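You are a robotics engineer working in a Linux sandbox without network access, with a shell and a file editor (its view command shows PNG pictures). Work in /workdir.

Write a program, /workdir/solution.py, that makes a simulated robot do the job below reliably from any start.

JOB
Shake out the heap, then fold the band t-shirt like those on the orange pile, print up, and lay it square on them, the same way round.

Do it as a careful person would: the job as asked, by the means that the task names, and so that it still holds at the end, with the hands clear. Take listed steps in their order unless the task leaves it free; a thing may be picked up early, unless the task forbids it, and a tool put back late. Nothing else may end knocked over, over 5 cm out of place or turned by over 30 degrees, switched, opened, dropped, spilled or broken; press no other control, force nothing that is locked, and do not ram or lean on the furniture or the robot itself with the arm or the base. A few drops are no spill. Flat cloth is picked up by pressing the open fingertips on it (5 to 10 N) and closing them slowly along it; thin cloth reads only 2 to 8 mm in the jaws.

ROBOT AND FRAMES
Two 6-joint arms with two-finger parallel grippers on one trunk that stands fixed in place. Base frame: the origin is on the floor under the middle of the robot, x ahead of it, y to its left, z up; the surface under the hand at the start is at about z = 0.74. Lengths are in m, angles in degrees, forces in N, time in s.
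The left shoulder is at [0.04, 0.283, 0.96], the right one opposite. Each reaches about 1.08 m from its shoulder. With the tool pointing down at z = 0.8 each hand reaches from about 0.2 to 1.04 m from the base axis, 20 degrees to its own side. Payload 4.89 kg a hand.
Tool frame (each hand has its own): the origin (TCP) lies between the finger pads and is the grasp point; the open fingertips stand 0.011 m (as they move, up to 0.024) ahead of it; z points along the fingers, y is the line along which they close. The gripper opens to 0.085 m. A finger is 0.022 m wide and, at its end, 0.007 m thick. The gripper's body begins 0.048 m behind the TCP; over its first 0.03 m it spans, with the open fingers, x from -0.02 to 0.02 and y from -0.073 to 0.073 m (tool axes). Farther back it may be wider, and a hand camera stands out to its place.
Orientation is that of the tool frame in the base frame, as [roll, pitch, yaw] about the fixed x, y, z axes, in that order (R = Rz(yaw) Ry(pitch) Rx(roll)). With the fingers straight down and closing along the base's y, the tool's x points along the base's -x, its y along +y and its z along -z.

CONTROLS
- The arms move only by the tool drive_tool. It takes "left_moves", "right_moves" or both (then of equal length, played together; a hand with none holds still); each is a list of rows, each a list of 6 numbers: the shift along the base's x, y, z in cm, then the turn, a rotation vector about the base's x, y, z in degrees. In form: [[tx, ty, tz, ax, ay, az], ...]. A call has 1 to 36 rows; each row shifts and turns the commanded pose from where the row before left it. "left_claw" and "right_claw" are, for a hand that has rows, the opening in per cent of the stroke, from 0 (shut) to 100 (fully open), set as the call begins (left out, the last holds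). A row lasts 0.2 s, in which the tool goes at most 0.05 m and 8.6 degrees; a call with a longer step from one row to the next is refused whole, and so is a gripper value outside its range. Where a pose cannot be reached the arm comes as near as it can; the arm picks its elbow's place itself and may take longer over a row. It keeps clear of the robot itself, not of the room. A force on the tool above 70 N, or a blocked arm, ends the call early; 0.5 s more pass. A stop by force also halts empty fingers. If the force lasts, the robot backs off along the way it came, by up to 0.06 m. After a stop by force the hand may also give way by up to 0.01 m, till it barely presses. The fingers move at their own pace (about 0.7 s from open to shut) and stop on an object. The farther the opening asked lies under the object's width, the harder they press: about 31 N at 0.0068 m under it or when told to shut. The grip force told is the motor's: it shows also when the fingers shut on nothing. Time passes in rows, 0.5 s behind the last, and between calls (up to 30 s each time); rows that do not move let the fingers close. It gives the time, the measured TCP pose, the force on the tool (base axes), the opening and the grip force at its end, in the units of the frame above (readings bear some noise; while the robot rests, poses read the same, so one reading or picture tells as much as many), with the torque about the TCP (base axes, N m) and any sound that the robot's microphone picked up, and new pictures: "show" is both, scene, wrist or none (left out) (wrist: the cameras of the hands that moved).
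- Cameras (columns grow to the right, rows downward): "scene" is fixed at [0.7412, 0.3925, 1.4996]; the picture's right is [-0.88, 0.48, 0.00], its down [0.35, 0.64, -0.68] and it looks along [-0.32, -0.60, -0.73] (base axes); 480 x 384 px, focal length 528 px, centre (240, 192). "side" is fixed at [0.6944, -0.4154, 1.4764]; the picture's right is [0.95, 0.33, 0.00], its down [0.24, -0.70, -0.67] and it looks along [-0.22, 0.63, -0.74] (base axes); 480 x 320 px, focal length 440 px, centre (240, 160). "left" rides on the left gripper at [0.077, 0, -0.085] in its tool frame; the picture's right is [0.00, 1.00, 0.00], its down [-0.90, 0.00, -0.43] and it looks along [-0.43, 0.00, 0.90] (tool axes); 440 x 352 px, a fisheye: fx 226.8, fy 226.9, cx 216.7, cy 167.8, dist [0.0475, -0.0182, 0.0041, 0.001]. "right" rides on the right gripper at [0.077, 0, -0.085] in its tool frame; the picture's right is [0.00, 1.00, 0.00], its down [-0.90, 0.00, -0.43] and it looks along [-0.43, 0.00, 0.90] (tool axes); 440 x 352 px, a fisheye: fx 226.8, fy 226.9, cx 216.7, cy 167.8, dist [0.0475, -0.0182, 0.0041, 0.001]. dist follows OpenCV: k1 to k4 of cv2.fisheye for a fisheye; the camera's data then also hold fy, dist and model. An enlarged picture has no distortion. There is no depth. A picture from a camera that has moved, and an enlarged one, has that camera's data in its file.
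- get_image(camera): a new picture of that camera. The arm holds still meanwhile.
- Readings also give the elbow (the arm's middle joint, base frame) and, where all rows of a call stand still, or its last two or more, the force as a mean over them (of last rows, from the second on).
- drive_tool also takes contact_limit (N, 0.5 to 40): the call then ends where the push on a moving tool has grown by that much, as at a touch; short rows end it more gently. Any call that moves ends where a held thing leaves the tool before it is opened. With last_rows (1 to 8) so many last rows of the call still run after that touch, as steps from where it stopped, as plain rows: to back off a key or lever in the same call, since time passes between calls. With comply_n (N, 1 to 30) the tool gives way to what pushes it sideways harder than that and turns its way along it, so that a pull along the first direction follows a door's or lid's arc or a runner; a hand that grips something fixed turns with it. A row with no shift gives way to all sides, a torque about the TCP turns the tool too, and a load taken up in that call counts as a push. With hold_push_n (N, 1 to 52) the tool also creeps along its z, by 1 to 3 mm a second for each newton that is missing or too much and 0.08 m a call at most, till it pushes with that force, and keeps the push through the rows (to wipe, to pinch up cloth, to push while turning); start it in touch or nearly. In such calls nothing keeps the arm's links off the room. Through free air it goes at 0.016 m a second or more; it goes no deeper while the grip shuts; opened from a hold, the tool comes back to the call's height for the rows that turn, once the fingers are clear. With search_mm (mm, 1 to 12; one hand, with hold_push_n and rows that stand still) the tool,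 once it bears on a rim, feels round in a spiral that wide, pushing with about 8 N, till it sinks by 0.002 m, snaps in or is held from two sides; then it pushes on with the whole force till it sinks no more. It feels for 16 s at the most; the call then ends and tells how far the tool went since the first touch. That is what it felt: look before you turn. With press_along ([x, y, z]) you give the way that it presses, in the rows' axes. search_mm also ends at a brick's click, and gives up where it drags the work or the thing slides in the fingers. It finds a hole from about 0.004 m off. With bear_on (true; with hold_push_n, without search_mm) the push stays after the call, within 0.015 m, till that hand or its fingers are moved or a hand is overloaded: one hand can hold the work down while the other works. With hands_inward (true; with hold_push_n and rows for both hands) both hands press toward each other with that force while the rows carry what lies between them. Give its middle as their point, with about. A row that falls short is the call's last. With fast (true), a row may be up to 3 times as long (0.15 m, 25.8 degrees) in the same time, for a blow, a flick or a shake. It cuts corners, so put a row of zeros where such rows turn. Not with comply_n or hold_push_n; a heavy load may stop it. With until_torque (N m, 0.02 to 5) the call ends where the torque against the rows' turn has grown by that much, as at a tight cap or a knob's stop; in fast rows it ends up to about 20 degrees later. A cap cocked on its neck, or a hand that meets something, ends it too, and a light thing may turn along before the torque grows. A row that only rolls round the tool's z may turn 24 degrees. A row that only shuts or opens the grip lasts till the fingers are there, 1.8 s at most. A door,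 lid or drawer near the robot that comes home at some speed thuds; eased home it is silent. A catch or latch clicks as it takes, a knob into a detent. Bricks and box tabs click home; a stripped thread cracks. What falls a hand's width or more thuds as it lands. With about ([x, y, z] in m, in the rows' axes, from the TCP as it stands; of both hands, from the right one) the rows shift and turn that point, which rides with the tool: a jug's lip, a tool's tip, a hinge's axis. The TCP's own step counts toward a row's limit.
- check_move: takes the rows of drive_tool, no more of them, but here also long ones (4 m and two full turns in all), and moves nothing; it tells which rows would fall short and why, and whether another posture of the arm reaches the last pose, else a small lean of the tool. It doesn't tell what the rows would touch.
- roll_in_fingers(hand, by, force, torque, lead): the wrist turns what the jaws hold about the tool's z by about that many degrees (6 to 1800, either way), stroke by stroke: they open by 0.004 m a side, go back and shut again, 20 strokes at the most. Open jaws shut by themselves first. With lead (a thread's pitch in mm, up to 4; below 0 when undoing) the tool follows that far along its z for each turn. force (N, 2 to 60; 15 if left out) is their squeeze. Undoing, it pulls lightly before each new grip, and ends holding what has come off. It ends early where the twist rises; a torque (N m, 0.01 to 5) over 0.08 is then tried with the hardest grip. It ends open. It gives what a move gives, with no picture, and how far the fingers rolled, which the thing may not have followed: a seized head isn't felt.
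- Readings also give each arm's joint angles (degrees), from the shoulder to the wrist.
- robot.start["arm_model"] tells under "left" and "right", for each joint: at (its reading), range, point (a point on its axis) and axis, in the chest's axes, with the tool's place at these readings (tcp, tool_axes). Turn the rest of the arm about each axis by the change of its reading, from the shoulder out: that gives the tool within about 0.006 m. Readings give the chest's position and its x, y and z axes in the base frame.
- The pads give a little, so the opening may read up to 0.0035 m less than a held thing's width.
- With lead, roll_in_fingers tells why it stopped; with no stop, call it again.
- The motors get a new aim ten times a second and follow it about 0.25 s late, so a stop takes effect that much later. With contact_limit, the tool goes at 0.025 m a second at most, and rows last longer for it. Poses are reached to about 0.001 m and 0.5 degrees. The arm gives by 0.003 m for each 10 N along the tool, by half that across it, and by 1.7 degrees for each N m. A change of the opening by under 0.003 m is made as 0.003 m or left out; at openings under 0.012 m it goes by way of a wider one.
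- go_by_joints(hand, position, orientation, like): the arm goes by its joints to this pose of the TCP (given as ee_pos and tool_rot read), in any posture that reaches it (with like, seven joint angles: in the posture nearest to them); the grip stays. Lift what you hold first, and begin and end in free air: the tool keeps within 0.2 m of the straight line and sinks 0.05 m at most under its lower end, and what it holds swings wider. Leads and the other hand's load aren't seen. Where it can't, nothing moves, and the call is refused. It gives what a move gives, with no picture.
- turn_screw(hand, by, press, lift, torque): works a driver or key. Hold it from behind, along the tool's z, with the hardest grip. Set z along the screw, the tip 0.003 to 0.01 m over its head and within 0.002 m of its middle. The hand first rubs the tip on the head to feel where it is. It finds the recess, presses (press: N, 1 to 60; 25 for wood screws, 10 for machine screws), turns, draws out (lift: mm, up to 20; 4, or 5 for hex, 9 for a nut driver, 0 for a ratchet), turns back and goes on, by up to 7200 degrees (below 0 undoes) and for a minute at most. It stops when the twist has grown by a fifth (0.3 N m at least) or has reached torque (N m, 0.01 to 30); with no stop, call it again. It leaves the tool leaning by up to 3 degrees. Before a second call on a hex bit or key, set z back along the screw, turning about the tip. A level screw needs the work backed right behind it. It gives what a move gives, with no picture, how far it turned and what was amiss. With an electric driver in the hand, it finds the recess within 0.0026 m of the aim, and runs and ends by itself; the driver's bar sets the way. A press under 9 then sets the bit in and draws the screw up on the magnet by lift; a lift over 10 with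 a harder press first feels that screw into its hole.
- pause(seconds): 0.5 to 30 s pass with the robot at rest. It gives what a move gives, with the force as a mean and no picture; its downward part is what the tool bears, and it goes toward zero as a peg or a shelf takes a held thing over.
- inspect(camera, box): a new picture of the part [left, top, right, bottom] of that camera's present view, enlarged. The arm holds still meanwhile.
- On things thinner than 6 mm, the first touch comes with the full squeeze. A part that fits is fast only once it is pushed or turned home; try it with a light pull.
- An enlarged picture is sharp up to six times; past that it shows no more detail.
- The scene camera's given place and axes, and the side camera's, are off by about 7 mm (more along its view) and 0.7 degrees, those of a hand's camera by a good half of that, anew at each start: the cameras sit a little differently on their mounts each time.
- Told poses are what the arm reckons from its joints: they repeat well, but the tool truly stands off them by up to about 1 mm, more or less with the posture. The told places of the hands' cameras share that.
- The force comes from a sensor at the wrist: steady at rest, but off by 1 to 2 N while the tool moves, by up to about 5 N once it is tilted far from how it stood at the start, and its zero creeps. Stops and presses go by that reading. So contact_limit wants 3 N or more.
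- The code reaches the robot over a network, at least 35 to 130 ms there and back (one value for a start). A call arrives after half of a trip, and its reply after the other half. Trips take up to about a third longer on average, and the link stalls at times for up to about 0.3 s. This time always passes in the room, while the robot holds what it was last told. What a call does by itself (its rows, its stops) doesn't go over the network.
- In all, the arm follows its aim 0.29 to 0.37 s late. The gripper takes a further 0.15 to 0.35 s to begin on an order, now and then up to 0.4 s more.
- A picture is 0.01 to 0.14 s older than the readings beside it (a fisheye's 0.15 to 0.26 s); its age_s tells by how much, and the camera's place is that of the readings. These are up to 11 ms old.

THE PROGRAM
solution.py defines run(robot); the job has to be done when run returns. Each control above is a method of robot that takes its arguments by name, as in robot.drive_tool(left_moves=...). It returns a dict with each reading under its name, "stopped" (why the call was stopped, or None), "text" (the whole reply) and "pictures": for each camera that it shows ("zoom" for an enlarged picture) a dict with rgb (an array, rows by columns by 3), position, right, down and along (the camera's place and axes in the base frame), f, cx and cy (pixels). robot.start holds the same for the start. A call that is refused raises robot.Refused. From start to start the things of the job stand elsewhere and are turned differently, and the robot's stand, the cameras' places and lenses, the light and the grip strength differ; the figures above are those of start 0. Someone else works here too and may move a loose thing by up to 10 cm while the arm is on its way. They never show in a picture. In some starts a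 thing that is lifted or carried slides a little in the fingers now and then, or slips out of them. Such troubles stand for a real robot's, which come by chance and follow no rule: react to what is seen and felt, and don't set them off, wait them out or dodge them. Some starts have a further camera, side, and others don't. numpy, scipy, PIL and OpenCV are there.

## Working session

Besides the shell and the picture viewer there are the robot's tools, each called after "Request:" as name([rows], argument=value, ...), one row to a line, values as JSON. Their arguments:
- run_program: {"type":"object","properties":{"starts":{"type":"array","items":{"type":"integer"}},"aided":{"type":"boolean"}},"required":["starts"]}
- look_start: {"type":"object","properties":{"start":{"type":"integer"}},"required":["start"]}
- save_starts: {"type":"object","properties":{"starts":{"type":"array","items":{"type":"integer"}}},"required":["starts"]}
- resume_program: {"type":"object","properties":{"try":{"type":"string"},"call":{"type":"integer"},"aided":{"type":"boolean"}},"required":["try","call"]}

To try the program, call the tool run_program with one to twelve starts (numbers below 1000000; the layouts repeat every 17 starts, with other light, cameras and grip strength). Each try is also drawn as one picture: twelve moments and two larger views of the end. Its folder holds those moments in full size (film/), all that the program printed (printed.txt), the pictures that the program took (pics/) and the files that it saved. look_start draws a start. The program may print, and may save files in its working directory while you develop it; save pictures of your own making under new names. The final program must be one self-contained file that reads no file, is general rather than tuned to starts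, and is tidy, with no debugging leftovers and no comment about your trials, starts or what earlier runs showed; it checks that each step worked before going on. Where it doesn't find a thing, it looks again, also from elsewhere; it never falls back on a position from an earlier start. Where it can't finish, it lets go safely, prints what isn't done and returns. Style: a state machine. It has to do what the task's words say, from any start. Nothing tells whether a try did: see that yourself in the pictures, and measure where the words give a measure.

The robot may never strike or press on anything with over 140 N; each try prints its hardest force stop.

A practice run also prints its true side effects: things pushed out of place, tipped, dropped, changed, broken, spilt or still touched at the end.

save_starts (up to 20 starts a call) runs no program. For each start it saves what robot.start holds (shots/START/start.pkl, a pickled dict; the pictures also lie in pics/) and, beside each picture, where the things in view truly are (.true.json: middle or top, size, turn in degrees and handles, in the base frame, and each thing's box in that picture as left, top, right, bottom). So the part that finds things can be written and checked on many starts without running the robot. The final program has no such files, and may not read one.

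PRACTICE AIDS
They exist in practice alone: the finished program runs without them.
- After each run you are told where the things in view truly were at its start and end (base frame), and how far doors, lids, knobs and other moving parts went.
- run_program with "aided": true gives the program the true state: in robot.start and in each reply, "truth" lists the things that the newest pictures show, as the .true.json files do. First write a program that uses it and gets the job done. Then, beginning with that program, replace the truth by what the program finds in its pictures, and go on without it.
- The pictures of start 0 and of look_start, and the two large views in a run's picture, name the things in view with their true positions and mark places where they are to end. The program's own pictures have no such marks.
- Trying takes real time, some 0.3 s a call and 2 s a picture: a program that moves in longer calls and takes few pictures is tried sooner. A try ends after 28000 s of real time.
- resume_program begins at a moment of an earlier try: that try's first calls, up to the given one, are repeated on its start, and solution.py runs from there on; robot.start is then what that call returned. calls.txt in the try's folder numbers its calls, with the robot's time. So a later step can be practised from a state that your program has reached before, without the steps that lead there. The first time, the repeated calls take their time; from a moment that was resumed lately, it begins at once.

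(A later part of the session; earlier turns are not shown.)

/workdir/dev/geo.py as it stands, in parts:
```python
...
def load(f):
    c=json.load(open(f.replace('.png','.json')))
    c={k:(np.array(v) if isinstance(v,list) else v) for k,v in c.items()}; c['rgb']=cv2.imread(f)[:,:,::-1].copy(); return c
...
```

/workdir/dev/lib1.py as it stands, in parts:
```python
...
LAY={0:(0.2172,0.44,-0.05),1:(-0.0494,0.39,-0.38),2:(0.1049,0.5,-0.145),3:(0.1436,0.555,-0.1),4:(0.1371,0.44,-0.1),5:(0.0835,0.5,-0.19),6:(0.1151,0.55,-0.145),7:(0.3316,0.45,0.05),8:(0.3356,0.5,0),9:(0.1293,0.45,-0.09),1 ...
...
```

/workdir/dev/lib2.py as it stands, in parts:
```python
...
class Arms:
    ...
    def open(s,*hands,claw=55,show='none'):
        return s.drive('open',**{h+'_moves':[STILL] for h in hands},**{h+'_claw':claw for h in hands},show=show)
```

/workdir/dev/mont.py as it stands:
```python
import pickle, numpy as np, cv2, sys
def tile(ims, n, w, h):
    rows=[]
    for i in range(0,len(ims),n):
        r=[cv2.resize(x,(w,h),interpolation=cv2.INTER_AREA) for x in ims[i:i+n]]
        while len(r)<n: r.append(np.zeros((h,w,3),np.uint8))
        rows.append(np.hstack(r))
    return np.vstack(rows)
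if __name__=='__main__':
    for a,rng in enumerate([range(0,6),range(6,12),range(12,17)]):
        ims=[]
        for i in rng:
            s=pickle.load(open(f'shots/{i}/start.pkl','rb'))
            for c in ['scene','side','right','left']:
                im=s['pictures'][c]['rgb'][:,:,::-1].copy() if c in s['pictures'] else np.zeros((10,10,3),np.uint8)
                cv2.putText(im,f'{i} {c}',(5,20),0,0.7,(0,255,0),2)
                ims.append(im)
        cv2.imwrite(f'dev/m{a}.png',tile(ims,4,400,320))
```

```bash
cd /workdir; cat dev/m.py dev/sel.py dev/o.py dev/o2.py; for k in 0 5 10 13 4 15 8; do ls runs/006_start$k/pics | grep png | tr '\n' ' '; echo; done
```

```text
import sys,cv2,numpy as np,os
from mont import tile
out=sys.argv[1]; n=int(sys.argv[2]); w=int(sys.argv[3]); fs=sys.argv[4:]
ims=[]
for f in fs:
    im=cv2.imread(f)
    if im is None: continue
    h=int(w*0.8); sc=min(w/im.shape[1],h/im.shape[0]); im=cv2.resize(im,None,fx=sc,fy=sc,interpolation=cv2.INTER_AREA if sc<1 else cv2.INTER_CUBIC)
    c=np.zeros((h,w,3),np.uint8); c[:im.shape[0],:im.shape[1]]=im[:h,:w]
    lab=f.replace('runs/','').replace('/pics','').replace('_start','s').replace('.png','').replace('/film','')
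    cv2.putText(c,lab,(3,12),0,0.42,(0,255,0),1); ims.append(c)
cv2.imwrite(out,tile(ims,n,w,int(w*0.8)))
import sys,glob,os
# usage: sel.py run kind index starts...
run,kind,idx=sys.argv[1:4]
for k in sys.argv[4:]:
    fs=sorted(glob.glob(f'runs/{run}_start{k}/pics/*_{kind}.png'))
    for i in idx.split(','):
        try: print(fs[int(i)])
        except IndexError: pass
import sys,cv2,numpy as np,json
from geo import *
from mont import tile
# o.py out ncols cx cy half res files...
out=sys.argv[1]; n=int(sys.argv[2]); cx,cy,half,res=map(float,sys.argv[3:7]); ims=[]
for f in sys.argv[7:]:
    try: c=load(f)
    except Exception as e: continue
    im=ortho(c,cx,cy,half,res)
    cv2.putText(im,f.replace('runs/','').replace('/pics','').replace('_start','s').replace('.png',''),(30,24),0,0.45,(0,255,255),1); ims.append(im)
cv2.imwrite(out,tile(ims,n,ims[0].shape[1],ims[0].shape[0]))
import sys,cv2,numpy as np,json,glob
from geo import *
from mont import tile
from lib1 import LAY
# o2.py out ncols run zoomidx u v half res starts...   (table frame centre)
out=sys.argv[1]; n=int(sys.argv[2]); run=sys.argv[3]; idx=[int(i) for i in sys.argv[4].split(',')]; u,v,half,res=map(float,sys.argv[5:9]); ims=[]
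for i in idx:
  for k in map(int,sys.argv[9:]):
    fs=sorted(glob.glob(f'runs/{run}_start{k}/pics/*_zoom.png'))
    try: f=fs[i]
    except IndexError: continue
    c=load(f); _,X,Y=LAY[k%17]; c['position']=c['position']-[X,Y,0]
    im=ortho(c,u,v,half,res)
    cv2.putText(im,f.replace('runs/','').replace('/pics','').replace('_start','s').replace('.png',''),(30,24),0,0.45,(0,255,255),1); ims.append(im)
cv2.imwrite(out,tile(ims,n,ims[0].shape[1],ims[0].shape[0]))
000_left.png 000_right.png 000_scene.png 000_side.png 001_left.png 001_right.png 002_left.png 002_right.png 005_left.png 010_left.png 010_right.png 012_right.png 022_left.png 027_left.png 033_left.png 033_right.png 034_right.png 048_left.png 053_left.png 059_left.png 059_right.png 
000_left.png 000_right.png 000_scene.png 000_side.png 001_left.png 001_right.png 002_left.png 002_right.png 005_left.png 010_left.png 010_right.png 012_right.png 021_left.png 027_left.png 032_left.png 032_right.png 034_right.png 047_left.png 052_left.png 058_left.png 058_right.png 
000_left.png 000_right.png 000_scene.png 000_side.png 001_left.png 001_right.png 002_left.png 002_right.png 005_left.png 010_left.png 010_right.png 012_right.png 022_left.png 027_left.png 037_left.png 037_right.png 038_right.png 053_left.png 058_left.png 064_left.png 064_right.png 
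000_left.png 000_right.png 000_scene.png 000_side.png 001_left.png 001_right.png 002_left.png 002_right.png 005_left.png 010_left.png 010_right.png 012_right.png 022_left.png 027_left.png 037_left.png 037_right.png 039_right.png 049_left.png 054_left.png 060_left.png 060_right.png 
000_left.png 000_right.png 000_scene.png 000_side.png 001_left.png 001_right.png 002_left.png 002_right.png 005_left.png 010_left.png 010_right.png 012_right.png 022_left.png 023_left.png 035_left.png 035_right.png 037_zoom.png 038_left.png 038_right.png 045_left.png 045_right.png 046_zoom.png 048_left.png 048_right.png 058_left.png 058_right.png 060_zoom.png 062_left.png 067_right.png 069_left.png 069_right.png 070_left.png 070_right.png 071_left.png 071_right.png 075_left.png 076_zoom.png 
000_left.png 000_right.png 000_scene.png 000_side.png 001_left.png 001_right.png 002_left.png 002_right.png 005_left.png 010_left.png 010_right.png 012_right.png 021_left.png 026_left.png 032_left.png 032_right.png 033_right.png 043_left.png 048_left.png 054_left.png 054_right.png 
000_left.png 000_right.png 000_scene.png 000_side.png 001_left.png 001_right.png 002_left.png 002_right.png 005_left.png 014_left.png 014_right.png 016_right.png 026_left.png 031_left.png 037_left.png 037_right.png 038_right.png 047_left.png 049_left.png 060_left.png 060_right.png 061_zoom.png 062_left.png 062_right.png 070_left.png 070_right.png 071_zoom.png 073_left.png 073_right.png 079_left.png 079_right.png 082_left.png 087_left.png 087_right.png 
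```

```bash
cd /workdir; python dev/m.py /tmp/a.png 4 440 runs/006_start0/pics/022_left.png runs/006_start5/pics/021_left.png runs/006_start10/pics/022_left.png runs/006_start13/pics/022_left.png runs/006_start4/pics/022_left.png runs/006_start15/pics/021_left.png runs/006_start8/pics/026_left.png runs/006_start8/pics/047_left.png runs/006_start0/pics/048_left.png runs/006_start5/pics/047_left.png runs/006_start10/pics/053_left.png runs/006_start15/pics/043_left.png
```

```text
(no output)
```

View /tmp/a.png

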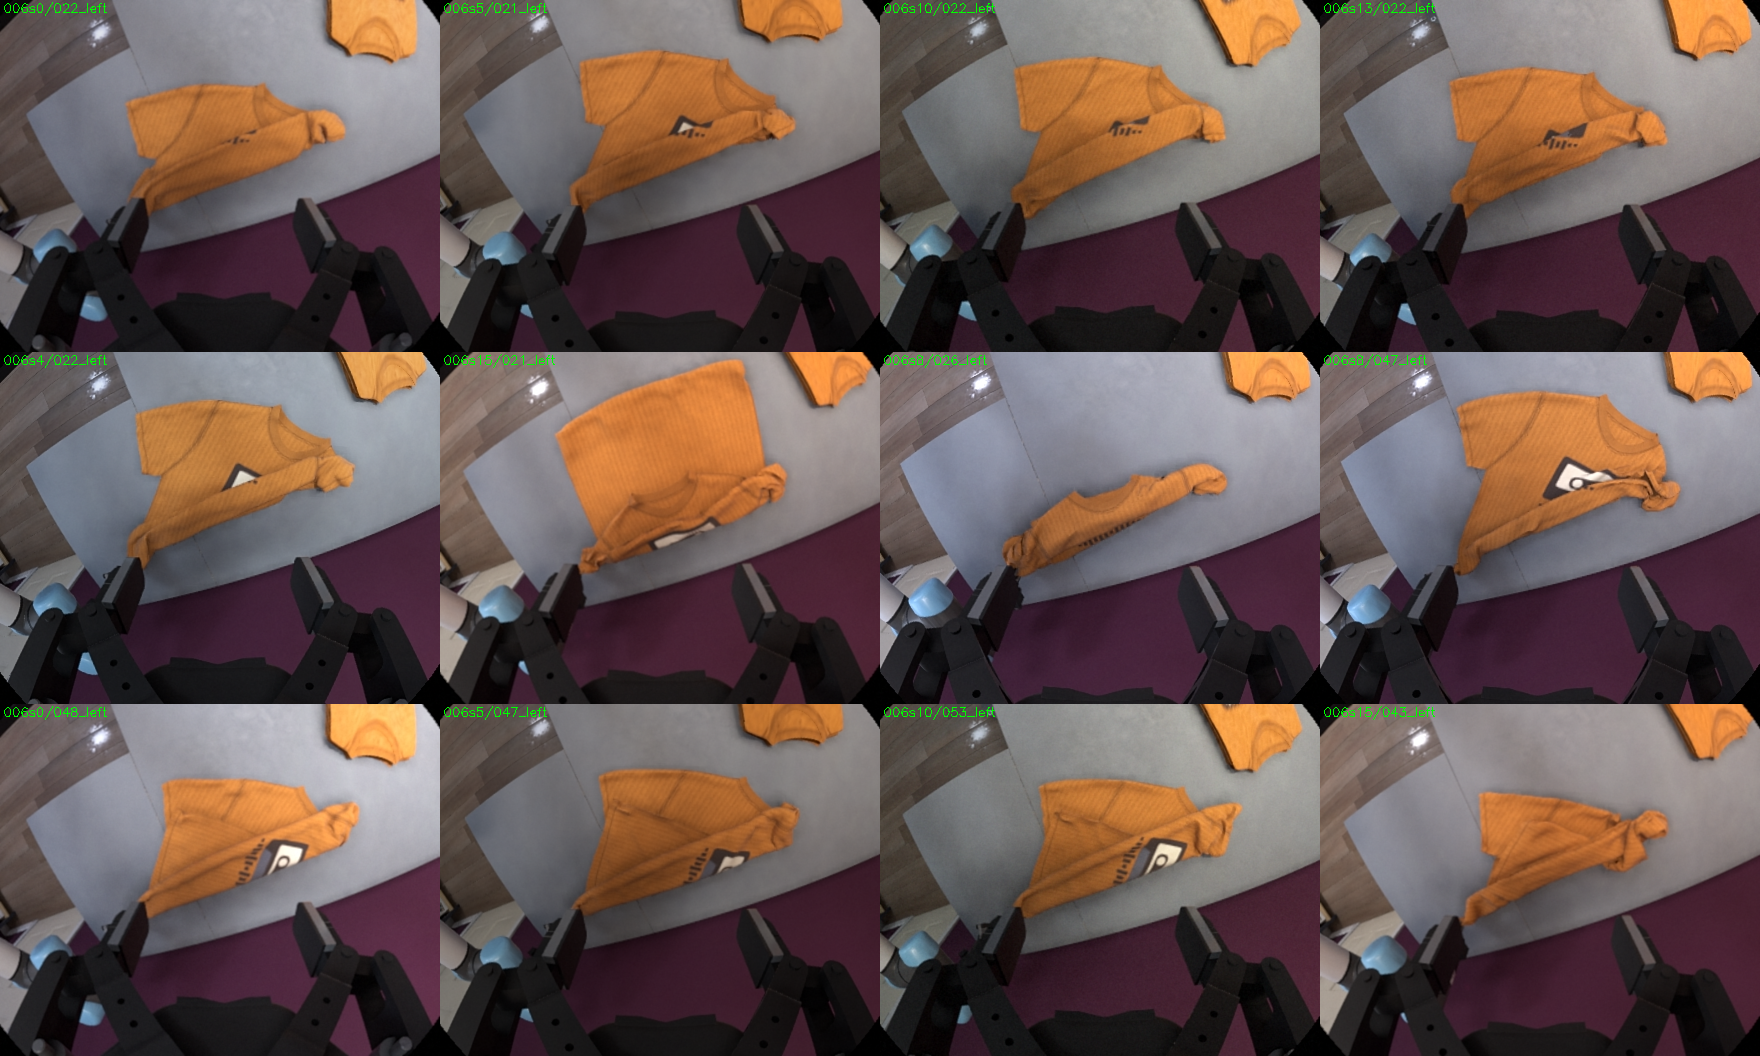

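```bash
cd /workdir; python dev/o2.py /tmp/a.png 4 006 0 0.17 -0.02 0.45 0.002 2 3 4 7 8 9 12; python dev/o2.py /tmp/b.png 4 006 1 0.17 -0.02 0.45 0.002 2 3 4 7 8 9 12;  python dev/m.py /tmp/c.png 3 600 $(python dev/sel.py 006 zoom 2 4 7 9) $(python dev/sel.py 006 zoom 3 4 7 9)
```

```text
(no output)
```

View /tmp/a.png

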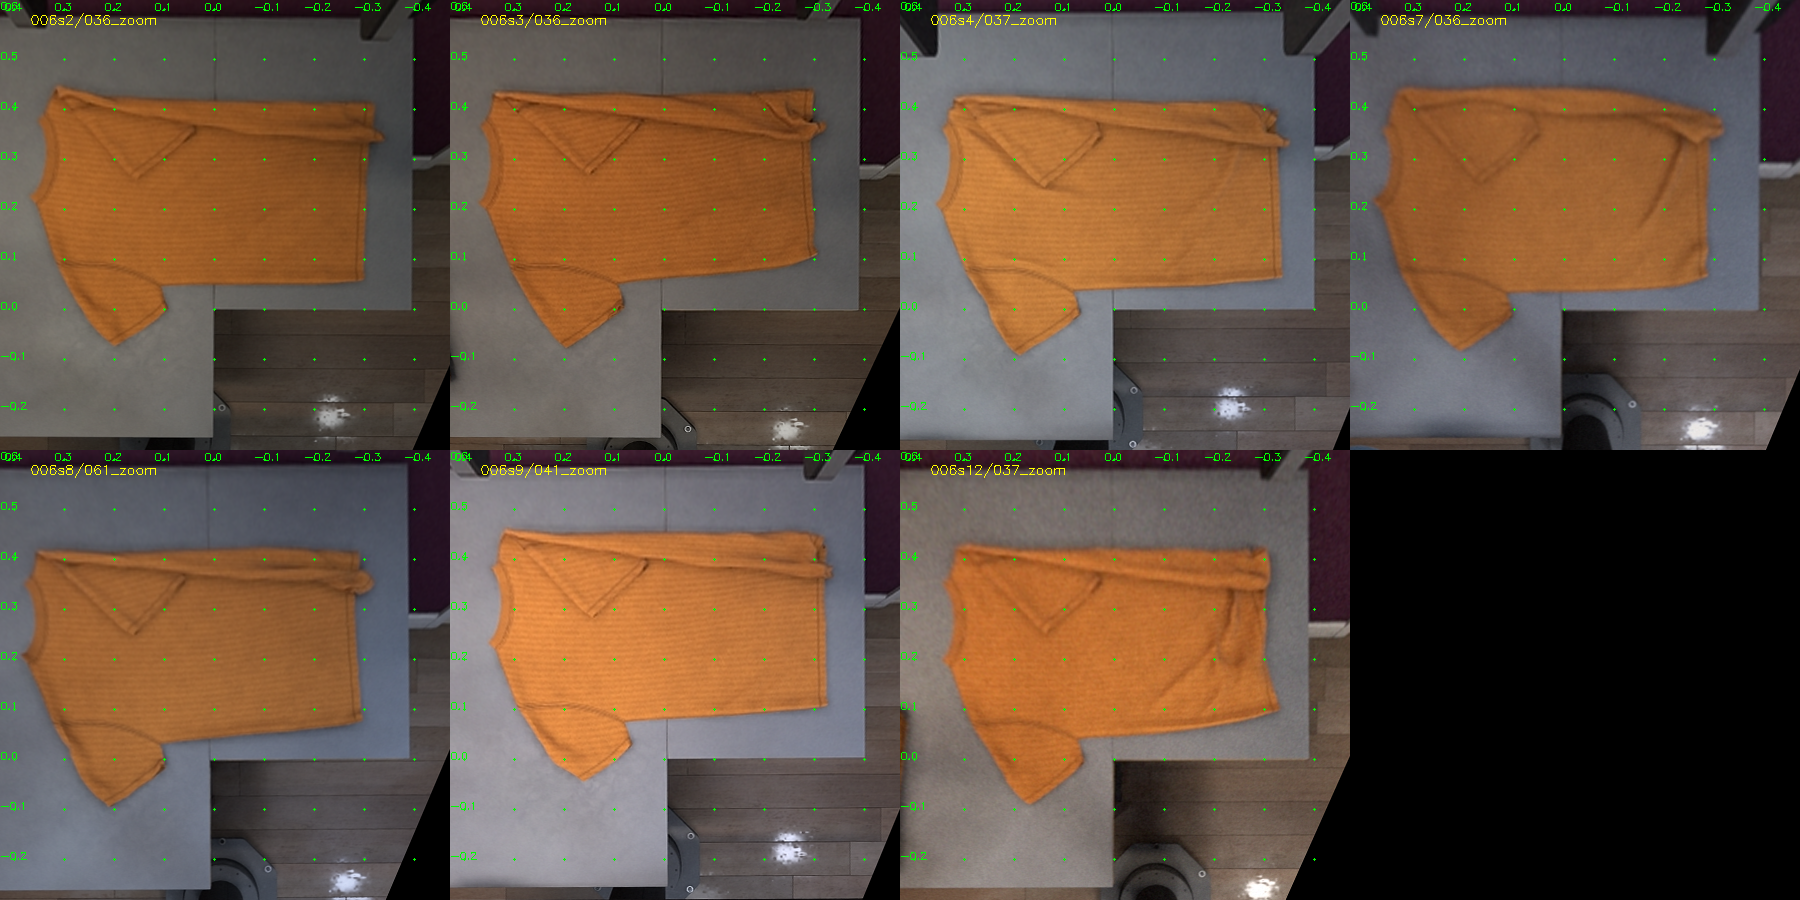

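View /tmp/b.png

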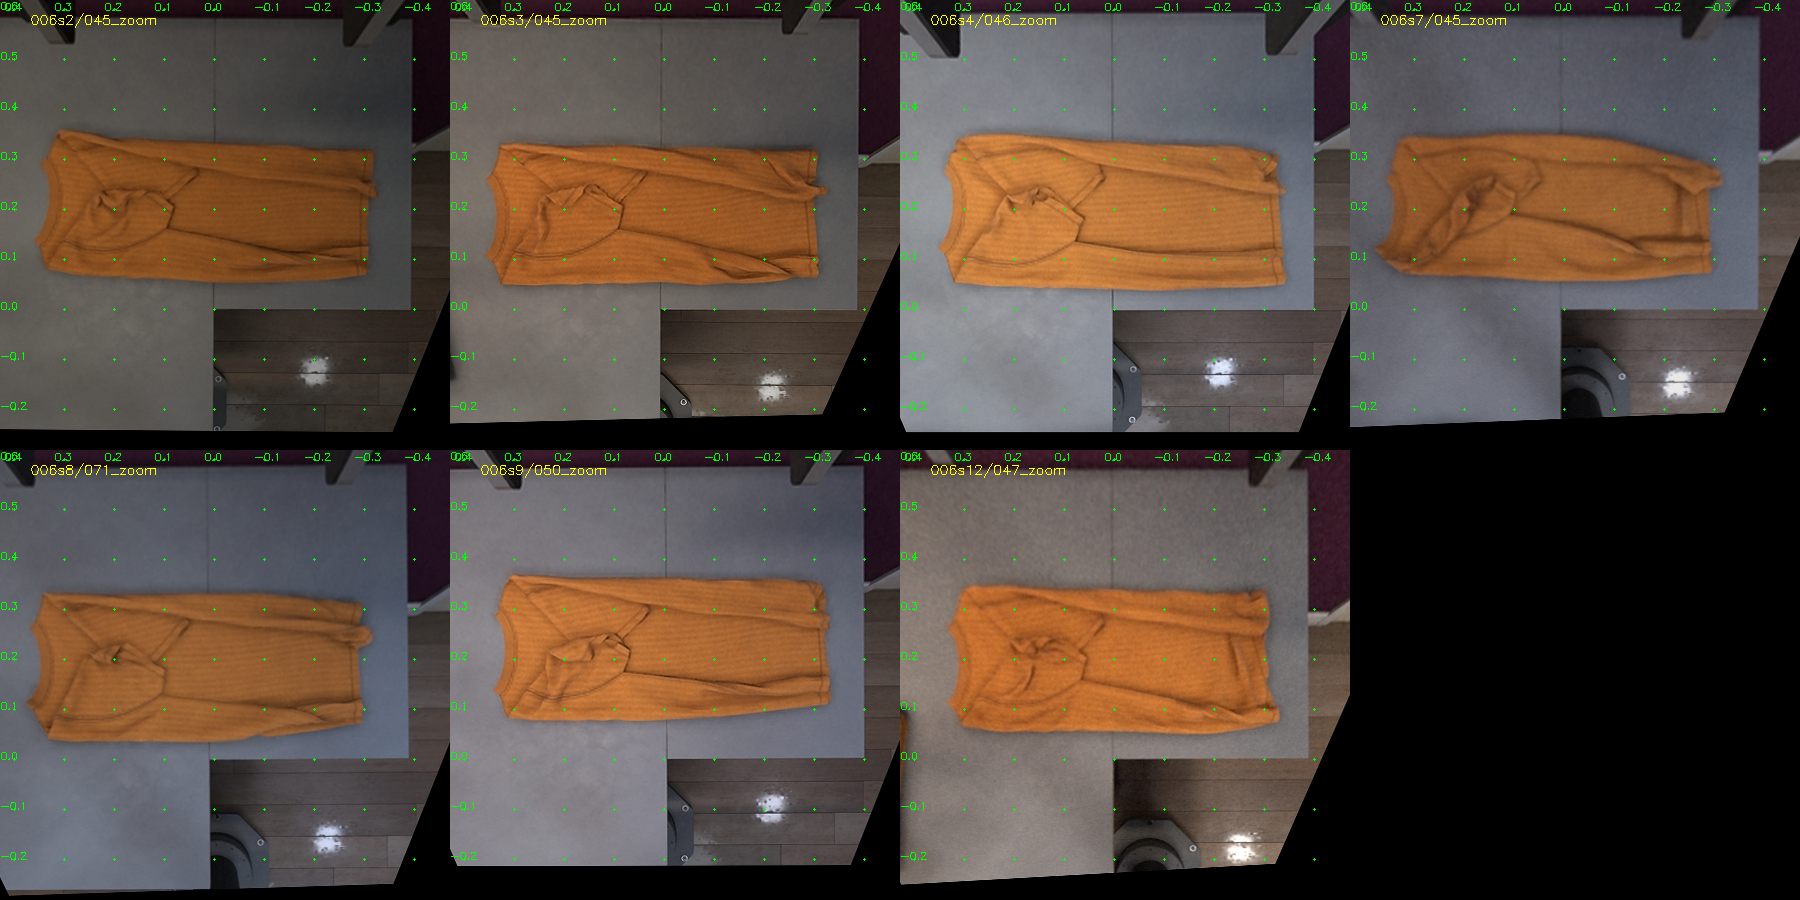

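View /tmp/c.png

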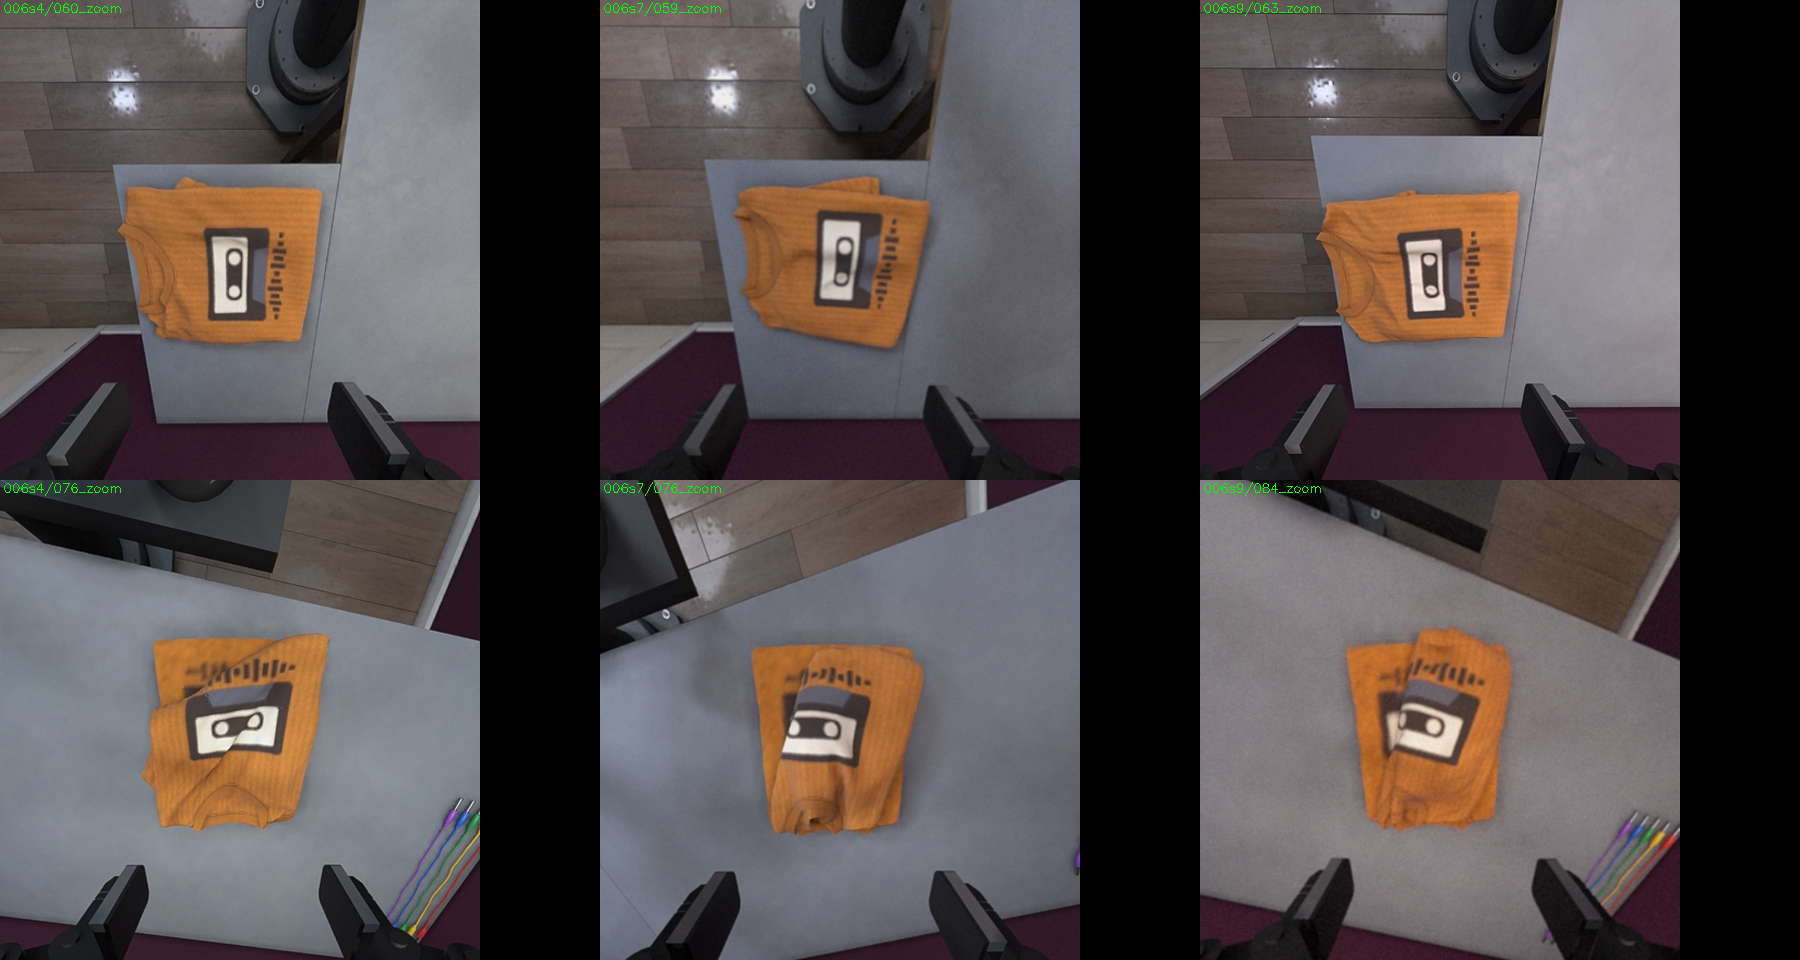

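```bash
cd /workdir/dev; ls; grep -n "LAY" lib1.py | head -3; python - <<'E'
import json,glob,numpy as np
from lib1 import LAY
for k in range(17):
    fs=sorted(glob.glob(f'../shots/{k}/pics/*.true.json'))
    items={}
    for f in fs:
        d=json.load(open(f))
        for x in (d if isinstance(d,list) else d.get('things',d)):
            items.setdefault(x['name'],x)
    print(k,LAY[k])
    for n,x in items.items():
        if 'pile' in n or 'shirt' in n and 'band' not in n: print('    ',n,{a:b for a,b in x.items() if a not in('name','box')})
    if k<2: print(list(items))
E
```

```text
build.sh
c1.py
clr.py
e1.py
e2.py
e3.py
e4.py
geo.py
hook.py
lib0.py
lib1.py
lib2.py
log.txt
m.py
m0.png
m1.png
m2.png
m4.py
mock.py
mock2.py
mont.py
o.py
o2.py
p1.py
p2.py
p3.py
p4.py
r1.py
sel.py
t1.py
tab.py
top.png
v.png
var.py
35:LAY={0:(0.2172,0.44,-0.05),1:(-0.0494,0.39,-0.38),2:(0.1049,0.5,-0.145),3:(0.1436,0.555,-0.1),4:(0.1371,0.44,-0.1),5:(0.0835,0.5,-0.19),6:(0.1151,0.55,-0.145),7:(0.3316,0.45,0.05),8:(0.3356,0.5,0),9:(0.1293,0.45,-0.09),10:(0.4488,0.5,0.06),11:(0.1902,0.55,-0.05),12:(0.4494,0.5,0.1),13:(0.2977,0.45,0.06),14:(0.1028,0.5,-0.19),15:(0.2201,0.45,-0.09),16:(0.1841,0.64,-0.14)}
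38:    return min(LAY,key=lambda k:abs(LAY[k][0]-y))
0 (0.2172, 0.44, -0.05)
['band t-shirt']
1 (-0.0494, 0.39, -0.38)
['band t-shirt']
2 (0.1049, 0.5, -0.145)
3 (0.1436, 0.555, -0.1)
4 (0.1371, 0.44, -0.1)
5 (0.0835, 0.5, -0.19)
6 (0.1151, 0.55, -0.145)
7 (0.3316, 0.45, 0.05)
8 (0.3356, 0.5, 0)
9 (0.1293, 0.45, -0.09)
10 (0.4488, 0.5, 0.06)
11 (0.1902, 0.55, -0.05)
12 (0.4494, 0.5, 0.1)
13 (0.2977, 0.45, 0.06)
14 (0.1028, 0.5, -0.19)
15 (0.2201, 0.45, -0.09)
16 (0.1841, 0.64, -0.14)
```

```bash
cd /workdir; for k in 2 3 8 12; do echo == $k; grep -A0 -E 'fold_length' runs/006_start$k/log.txt | cut -c1-420; done; cat dev/mock2.py
```

```text
== 2
[32] fold_length/look n9 clk 83.5 (+2.5) real 39 | l [0.4548, 0.5111, 1.1929] F[0.9, -0.2, 0.3] op 0.0853 ff 0.1 | r [0.6656, -0.1181, 1.2725] F[0.3, -1.2, 1.0] op 0.0853 ff 0.1 
--
[33] fold_length/dbg inspect
--
[34] fold_length n4 clk 85.2 (+1.7) real 3 | l [0.5912, 0.3099, 0.9956] F[0.7, -0.9, -1.1] op 0.0853 ff 0.1 | r [0.8218, 0.0318, 0.9937] F[0.3, -0.8, -0.2] op 0.0853 ff 0.2 
[35] fold_length/pinch n2 clk 86.9 (+1.7) real 8 | l [0.5897, 0.1805, 0.8367] F[1.2, -0.7, -0.1] op 0.0473 ff 0.1 | r [0.8227, 0.1612, 0.8356] F[-0.4, -0.7, 0.8] op 0.0473 ff 0.1 
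--
[36] fold_length/pinch n4 clk 88.4 (+1.5) real 44 | l [0.5898, 0.1799, 0.7671] F[1.0, -0.9, 1.1] op 0.0473 ff 0.1 | r [0.823, 0.1625, 0.7676] F[-0.2, -0.6, 3.4] op 0.0473 ff 0.5 
[37] fold_length/pinch/claws n1 clk 91.7 (+3.3) real 230 | l [0.5898, 0.1796, 0.7691] F[2.2, -1.6, 3.9] op 0.004 ff 26.4 | r [0.8228, 0.162, 0.7691] F[0.0, -1.1, 6.5] op 0.0036 ff 25.8 
[38] fold_length check_move left hand would fall short: row 13 (row 13: the arm would meet the other arm; short by 0.01 m and 0.0 degrees; no clear posture reaches the last pose from here)
--
[39] fold_length n19 clk 95.1 (+3.4) real 192 | l [0.5666, -0.2977, 1.0129] F[1.0, -0.9, -0.8] op 0.004 ff 25.8 | r [0.8159, -0.3075, 1.0029] F[0.0, -0.6, 0.6] op 0.0032 ff 25.8 left hand out of reach, approached as far as the arm can: row 13 (row 13: the arm would meet the other arm; short by 0.006 m and 0.0 degrees)
   * TROUBLE fold_length a move ended early
== 3
[32] fold_length/look n9 clk 81.7 (+2.7) real 56 | l [0.5346, 0.4951, 1.1921] F[0.4, -0.1, -0.7] op 0.0853 ff 0.0 | r [0.6783, -0.0867, 1.2749] F[-0.4, 0.6, 0.3] op 0.0853 ff 0.0 
--
[33] fold_length/dbg inspect
--
[34] fold_length n4 clk 83.6 (+1.9) real 3 | l [0.6214, 0.3509, 0.995] F[-1.2, 2.9, 0.7] op 0.0853 ff 0.0 | r [0.8502, 0.0807, 0.9948] F[-0.2, 0.3, 1.0] op 0.0853 ff 0.0 
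[35] fold_length/pinch n2 clk 85.5 (+1.9) real 6 | l [0.6212, 0.2209, 0.8356] F[-1.0, 2.8, 1.2] op 0.0472 ff 0.0 | r [0.8504, 0.2109, 0.8359] F[-0.8, 0.7, 0.7] op 0.0468 ff 0.1 
--
[36] fold_length/pinch n4 clk 87.2 (+1.7) real 44 | l [0.6226, 0.2204, 0.7673] F[-1.1, 3.0, 2.6] op 0.0472 ff 0.0 | r [0.8506, 0.2101, 0.7684] F[-1.8, 1.3, 6.1] op 0.0472 ff 0.6 
[37] fold_length/pinch/claws n1 clk 93.0 (+5.8) real 379 | l [0.6226, 0.2195, 0.7693] F[-1.1, 2.1, 6.0] op 0.0052 ff 20.2 | r [0.8513, 0.2091, 0.77] F[0.4, -0.3, 7.4] op 0.0 ff 9.5 
   * TROUBLE fold_length the cloth is not in the fingers
== 8
[51] fold_length/look n9 clk 130.1 (+2.7) real 17 | l [0.4805, 0.6703, 1.1926] F[-0.1, 0.2, -0.1] op 0.0852 ff 0.0 | r [0.6194, 0.0032, 1.2734] F[0.3, -0.1, 0.4] op 0.0848 ff 0.1 
--
[52] fold_length/dbg inspect
--
[53] fold_length n4 clk 132.7 (+2.6) real 2 | l [0.7996, 0.457, 0.9931] F[0.3, 0.1, -0.3] op 0.0852 ff 0.0 | r [0.5567, 0.1938, 0.9944] F[2.1, -0.4, 1.9] op 0.0848 ff 0.0 
[54] fold_length/pinch n2 clk 134.8 (+2.1) real 5 | l [0.802, 0.3261, 0.8336] F[0.4, 1.1, 0.2] op 0.0472 ff 0.2 | r [0.5543, 0.3243, 0.8357] F[1.7, 0.0, 1.8] op 0.0468 ff 0.1 
--
[55] fold_length/pinch n4 clk 136.3 (+1.5) real 44 | l [0.8022, 0.3276, 0.7659] F[-0.2, 0.9, 2.9] op 0.0472 ff 0.2 | r [0.5556, 0.3239, 0.7683] F[2.0, -0.2, 4.9] op 0.0472 ff 0.7 
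[56] fold_length/pinch/claws n1 clk 142.1 (+5.8) real 241 | l [0.8027, 0.3262, 0.7679] F[0.0, -2.5, 7.9] op 0.0 ff 16.4 | r [0.556, 0.3235, 0.7696] F[2.1, -1.3, 7.7] op 0.004 ff 6.3 
   * TROUBLE fold_length the cloth is not in the fingers
== 12
[32] fold_length/look n9 clk 84.7 (+3.8) real 50 | l [0.4399, 0.6723, 1.1928] F[0.2, -0.6, 0.4] op 0.0851 ff 0.0 | r [0.5993, 0.0726, 1.2763] F[-1.0, -0.5, 0.0] op 0.0851 ff 0.0 
--
[33] fold_length/dbg inspect
--
[34] fold_length n5 clk 86.6 (+1.9) real 3 STOP stopped in row 5 (left hand): the arm was blocked (arm near the other arm); the commanded pose is now the measured one | l [0.72, 0.5587, 1.0523] F[-0.7, -1.2, 1.8] op 0.0851 ff 0.1 | r [0.5807, 0.2128, 1.0752] F[-1.0, -0.3, 0.7] op 0.0851 ff 0.3 stops so far: 1
   * TROUBLE fold_length a move ended early
"""Kinematic stand-in with drawn pictures."""
import pickle, json, sys, numpy as np, cv2, math, time
from scipy.spatial.transform import Rotation
from clr import limbs,gap
from lib1 import LAY
PILE={0:(.476,.592,-18),1:(.9,.13,-45),2:(.472,.507,1),3:(.544,.501,12),4:(.448,.536,10),5:(.485,.366,-9),6:(.55,.48,0),7:(.467,.699,-15),8:(.491,.676,-5),9:(.459,.573,17),10:(.521,.648,16),11:(.568,.542,0),12:(.453,.672,-3),13:(.466,.724,0),14:(.528,.401,0),15:(.478,.573,18),16:(.674,.418,10)}
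def tf(o,a,P):
    c,s=math.cos(math.radians(a)),math.sin(math.radians(a)); return np.array(o)+np.array(P,float)@np.array([[c,s],[-s,c]])
rows,cols=np.mgrid[:352,:440]; x=(cols-216.7)/226.8; y=(rows-167.8)/226.9; td=np.hypot(x,y)+1e-9; t=td.copy(); K=[0.0475,-0.0182,0.0041,0.001]
for _ in range(8): t=td/(1+t*t*np.polyval(K[::-1],t*t))
RAY=np.dstack([np.sin(t)*x/td,np.sin(t)*y/td,np.cos(t)])
HALF=[(-0.02,0),(-.016,.045),(0,.08),(-.06,.214),(-.163,.384),(-.28,.31),(-.273,.26),(-.36,.25),(-.685,.25)]
class Mock:
    class Refused(Exception): pass
    def __init__(s,k):
        s.k=k; s.start=pickle.load(open(f'/workdir/shots/{k}/start.pkl','rb')); s.st=dict(s.start); s.st['text']=''; s.T=(LAY[k][1:],-45 if k==1 else 0); s.stage='survey'; s.job=None
    def world(s):
        f=sys._getframe(); names=[]
        while f:
            names.append(f.f_code.co_name)
            if type(f.f_locals.get('self')).__name__=='Job': s.job=f.f_locals['self']
            f=f.f_back
        im=np.full((700,700,3),(110,90,75),np.uint8); px=lambda P:np.int32(np.round((P-[-0.4,-1.3])/0.004))
        T=lambda P:tf(*s.T,P); fill=lambda P,c:cv2.fillPoly(im,[px(P)],c); O=(200,120,40); W=(235,230,220)
        fill(T([(.59,-2),(2,-2),(2,2),(.59,2)]),(70,30,55)); fill(T([(0,0),(0,-.4),(.59,-.4),(.59,1.5),(-.25,1.5),(-.25,0)]),(140,140,145))
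        rect=lambda a,b,c,d:[(a,c),(b,c),(b,d),(a,d)]; p=PILE[s.k]
        fill(tf(p[:2],p[2],rect(-.19,.19,-.15,.15)),O); fill(tf(p[:2],p[2],rect(-.07,0,-.07,.07)),W)
        if s.job is not None and s.job.table is not None and 'survey' not in names and s.k==1: T=s.job.table.world
        if 'carry' in names: fill(T(rect(.05,.33,-.36,0)),O); fill(T(rect(.12,.26,-.18,-.11)),W)
        elif 'fold_length' in names: fill(T([(.05,-.32),(.33,-.32),(.33,.34),(.27,.365),(.11,.365),(.05,.34)]),O)
        elif 'fold_side' in names: fill(T(tf((.275,.365),88,HALF+[(-.685,-.14),(-.03,-.14),(0,-.08),(-.016,-.045)])),O)
        elif 'find_shoulder' in names or 'shake' in names:
            fill(T(tf((.155,.345),142,HALF+[(-.1,-.3),(0,-.08),(-.016,-.045)])),O); fill(T(tf((.155,.345),142,rect(-.22,-.16,0,.06))),W)
        elif 'take_tail' in names or ('lift' in names and s.st['left_ee_pos'][2]>1.1 and s.st['left_opening']<0.01):
            v=-LAY[s.k][2] if s.k!=1 else 0; fill(T([(.21,v+.03),(.28,v+.15),(.33,v+.5),(.22,v+.5),(.12,v+.12)]),O)
        elif 'check' not in names: fill(T([(.12,.08),(.17,-.12),(.33,-.1),(.35,.05),(.2,.07)]),O)
        return im
    def pic(s,h):
        R=Rotation.from_euler('xyz',s.st[h+'_tool_rot'],degrees=True).as_matrix(); p=np.array(s.st[h+'_ee_pos'])+R@[0.077,0,-0.085]
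        A=np.array([R@v for v in ([0,1,0],[-.903,0,-.43],[-.43,0,.903])]); d=RAY@A; k=(0.745-p[2])/np.minimum(d[...,2],-1e-3)
        im=cv2.remap(s.world(),np.float32((p[0]+k*d[...,0]+0.4)/0.004),np.float32((p[1]+k*d[...,1]+1.3)/0.004),cv2.INTER_LINEAR)
        for P in ([(135,205),(170,205),(170,260),(100,352),(0,352),(0,280),(100,250)],[(305,205),(270,205),(270,260),(340,352),(440,352),(440,280),(340,250)]): cv2.fillPoly(im,[np.int32(P)],(30,30,30))
        return dict(rgb=im,position=p,right=A[0],down=A[1],along=A[2],f=226.8,fy=226.9,cx=216.7,cy=167.8,dist=K,model='fisheye')
    def drive_tool(s,**kw):
        s.st=dict(s.st); n={len(kw[h+'_moves']) for h in ('left','right') if h+'_moves' in kw}; assert len(n)==1; n=n.pop(); assert 1<=n<=36
        p={h:np.array(s.st[h+'_ee_pos'],float) for h in ('left','right')}; R={h:Rotation.from_euler('xyz',s.st[h+'_tool_rot'],degrees=True) for h in p}
        f=3 if kw.get('fast') else 1; worst=(9,); low=9; far=0; j6=0
        for j in range(n):
            for h in p:
                if h+'_moves' not in kw: assert h+'_claw' not in kw; continue
                r=kw[h+'_moves'][j]; assert np.linalg.norm(r[:3])<=5*f and np.linalg.norm(r[3:])<=8.6*f,r
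                p[h]=p[h]+np.array(r[:3])/100*(0.7 if 'contact_limit' in kw else 1); R[h]=Rotation.from_rotvec(r[3:],degrees=True)*R[h]
                low=min(low,(p[h]+R[h].apply([0.115,0,-0.09]))[2]); L=limbs(h,p[h],R[h].as_matrix()); far=max(far,np.linalg.norm(L[1][1]-L[8][1]))
            worst=min(worst,gap(*[limbs(h,p[h],R[h].as_matrix()) for h in p]))
        for h in p:
            s.st[h+'_ee_pos']=[round(float(x),4) for x in p[h]]; s.st[h+'_tool_rot']=list(R[h].as_euler('xyz',degrees=True))
            if h+'_claw' in kw: s.st[h+'_opening']=kw[h+'_claw']*0.00085 or 0.003; s.st[h+'_finger_force']=0 if kw[h+'_claw'] else 20
        s.st['clock']=round(s.st['clock']+0.2*n+0.75,1); s.st['pictures']={h:s.pic(h) for h in p if h+'_moves' in kw} if kw.get('show','none')!='none' else {}
        s.st['stopped']='touch' if 'contact_limit' in kw else None
        s.st['text']=(f'GAP {worst[0]:.3f} {worst[1:]}' if worst[0]<0.03 else '')+(f' LOW {low:.3f}' if low<0.78 else '')+(f' FAR {far:.3f}' if far>0.808 else '')
        return s.st
    def get_image(s,camera): return dict(s.st,pictures={camera:s.pic(camera) if camera in ('left','right') else s.start['pictures'][camera]})
    def inspect(s,camera,box): return dict(s.st,pictures={})
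    def pause(s,seconds): return s.st
    def check_move(s,**kw): return dict(text='ok')
if __name__=='__main__':
  for k in map(int,sys.argv[1:]):
    g={}; exec(open('/workdir/solution.py').read(),g); m=Mock(k); t=time.time(); g['run'](m); g['LOG'].close(); print(k,'clock',m.st['clock'],'cpu',round(time.time()-t,1))
    for l in open('log.txt'):
        if any(w in l for w in ('GAP','LOW','FAR ','far hand','swing')): print('   ',l[:34].strip(),'...',l[-40:].strip())
```

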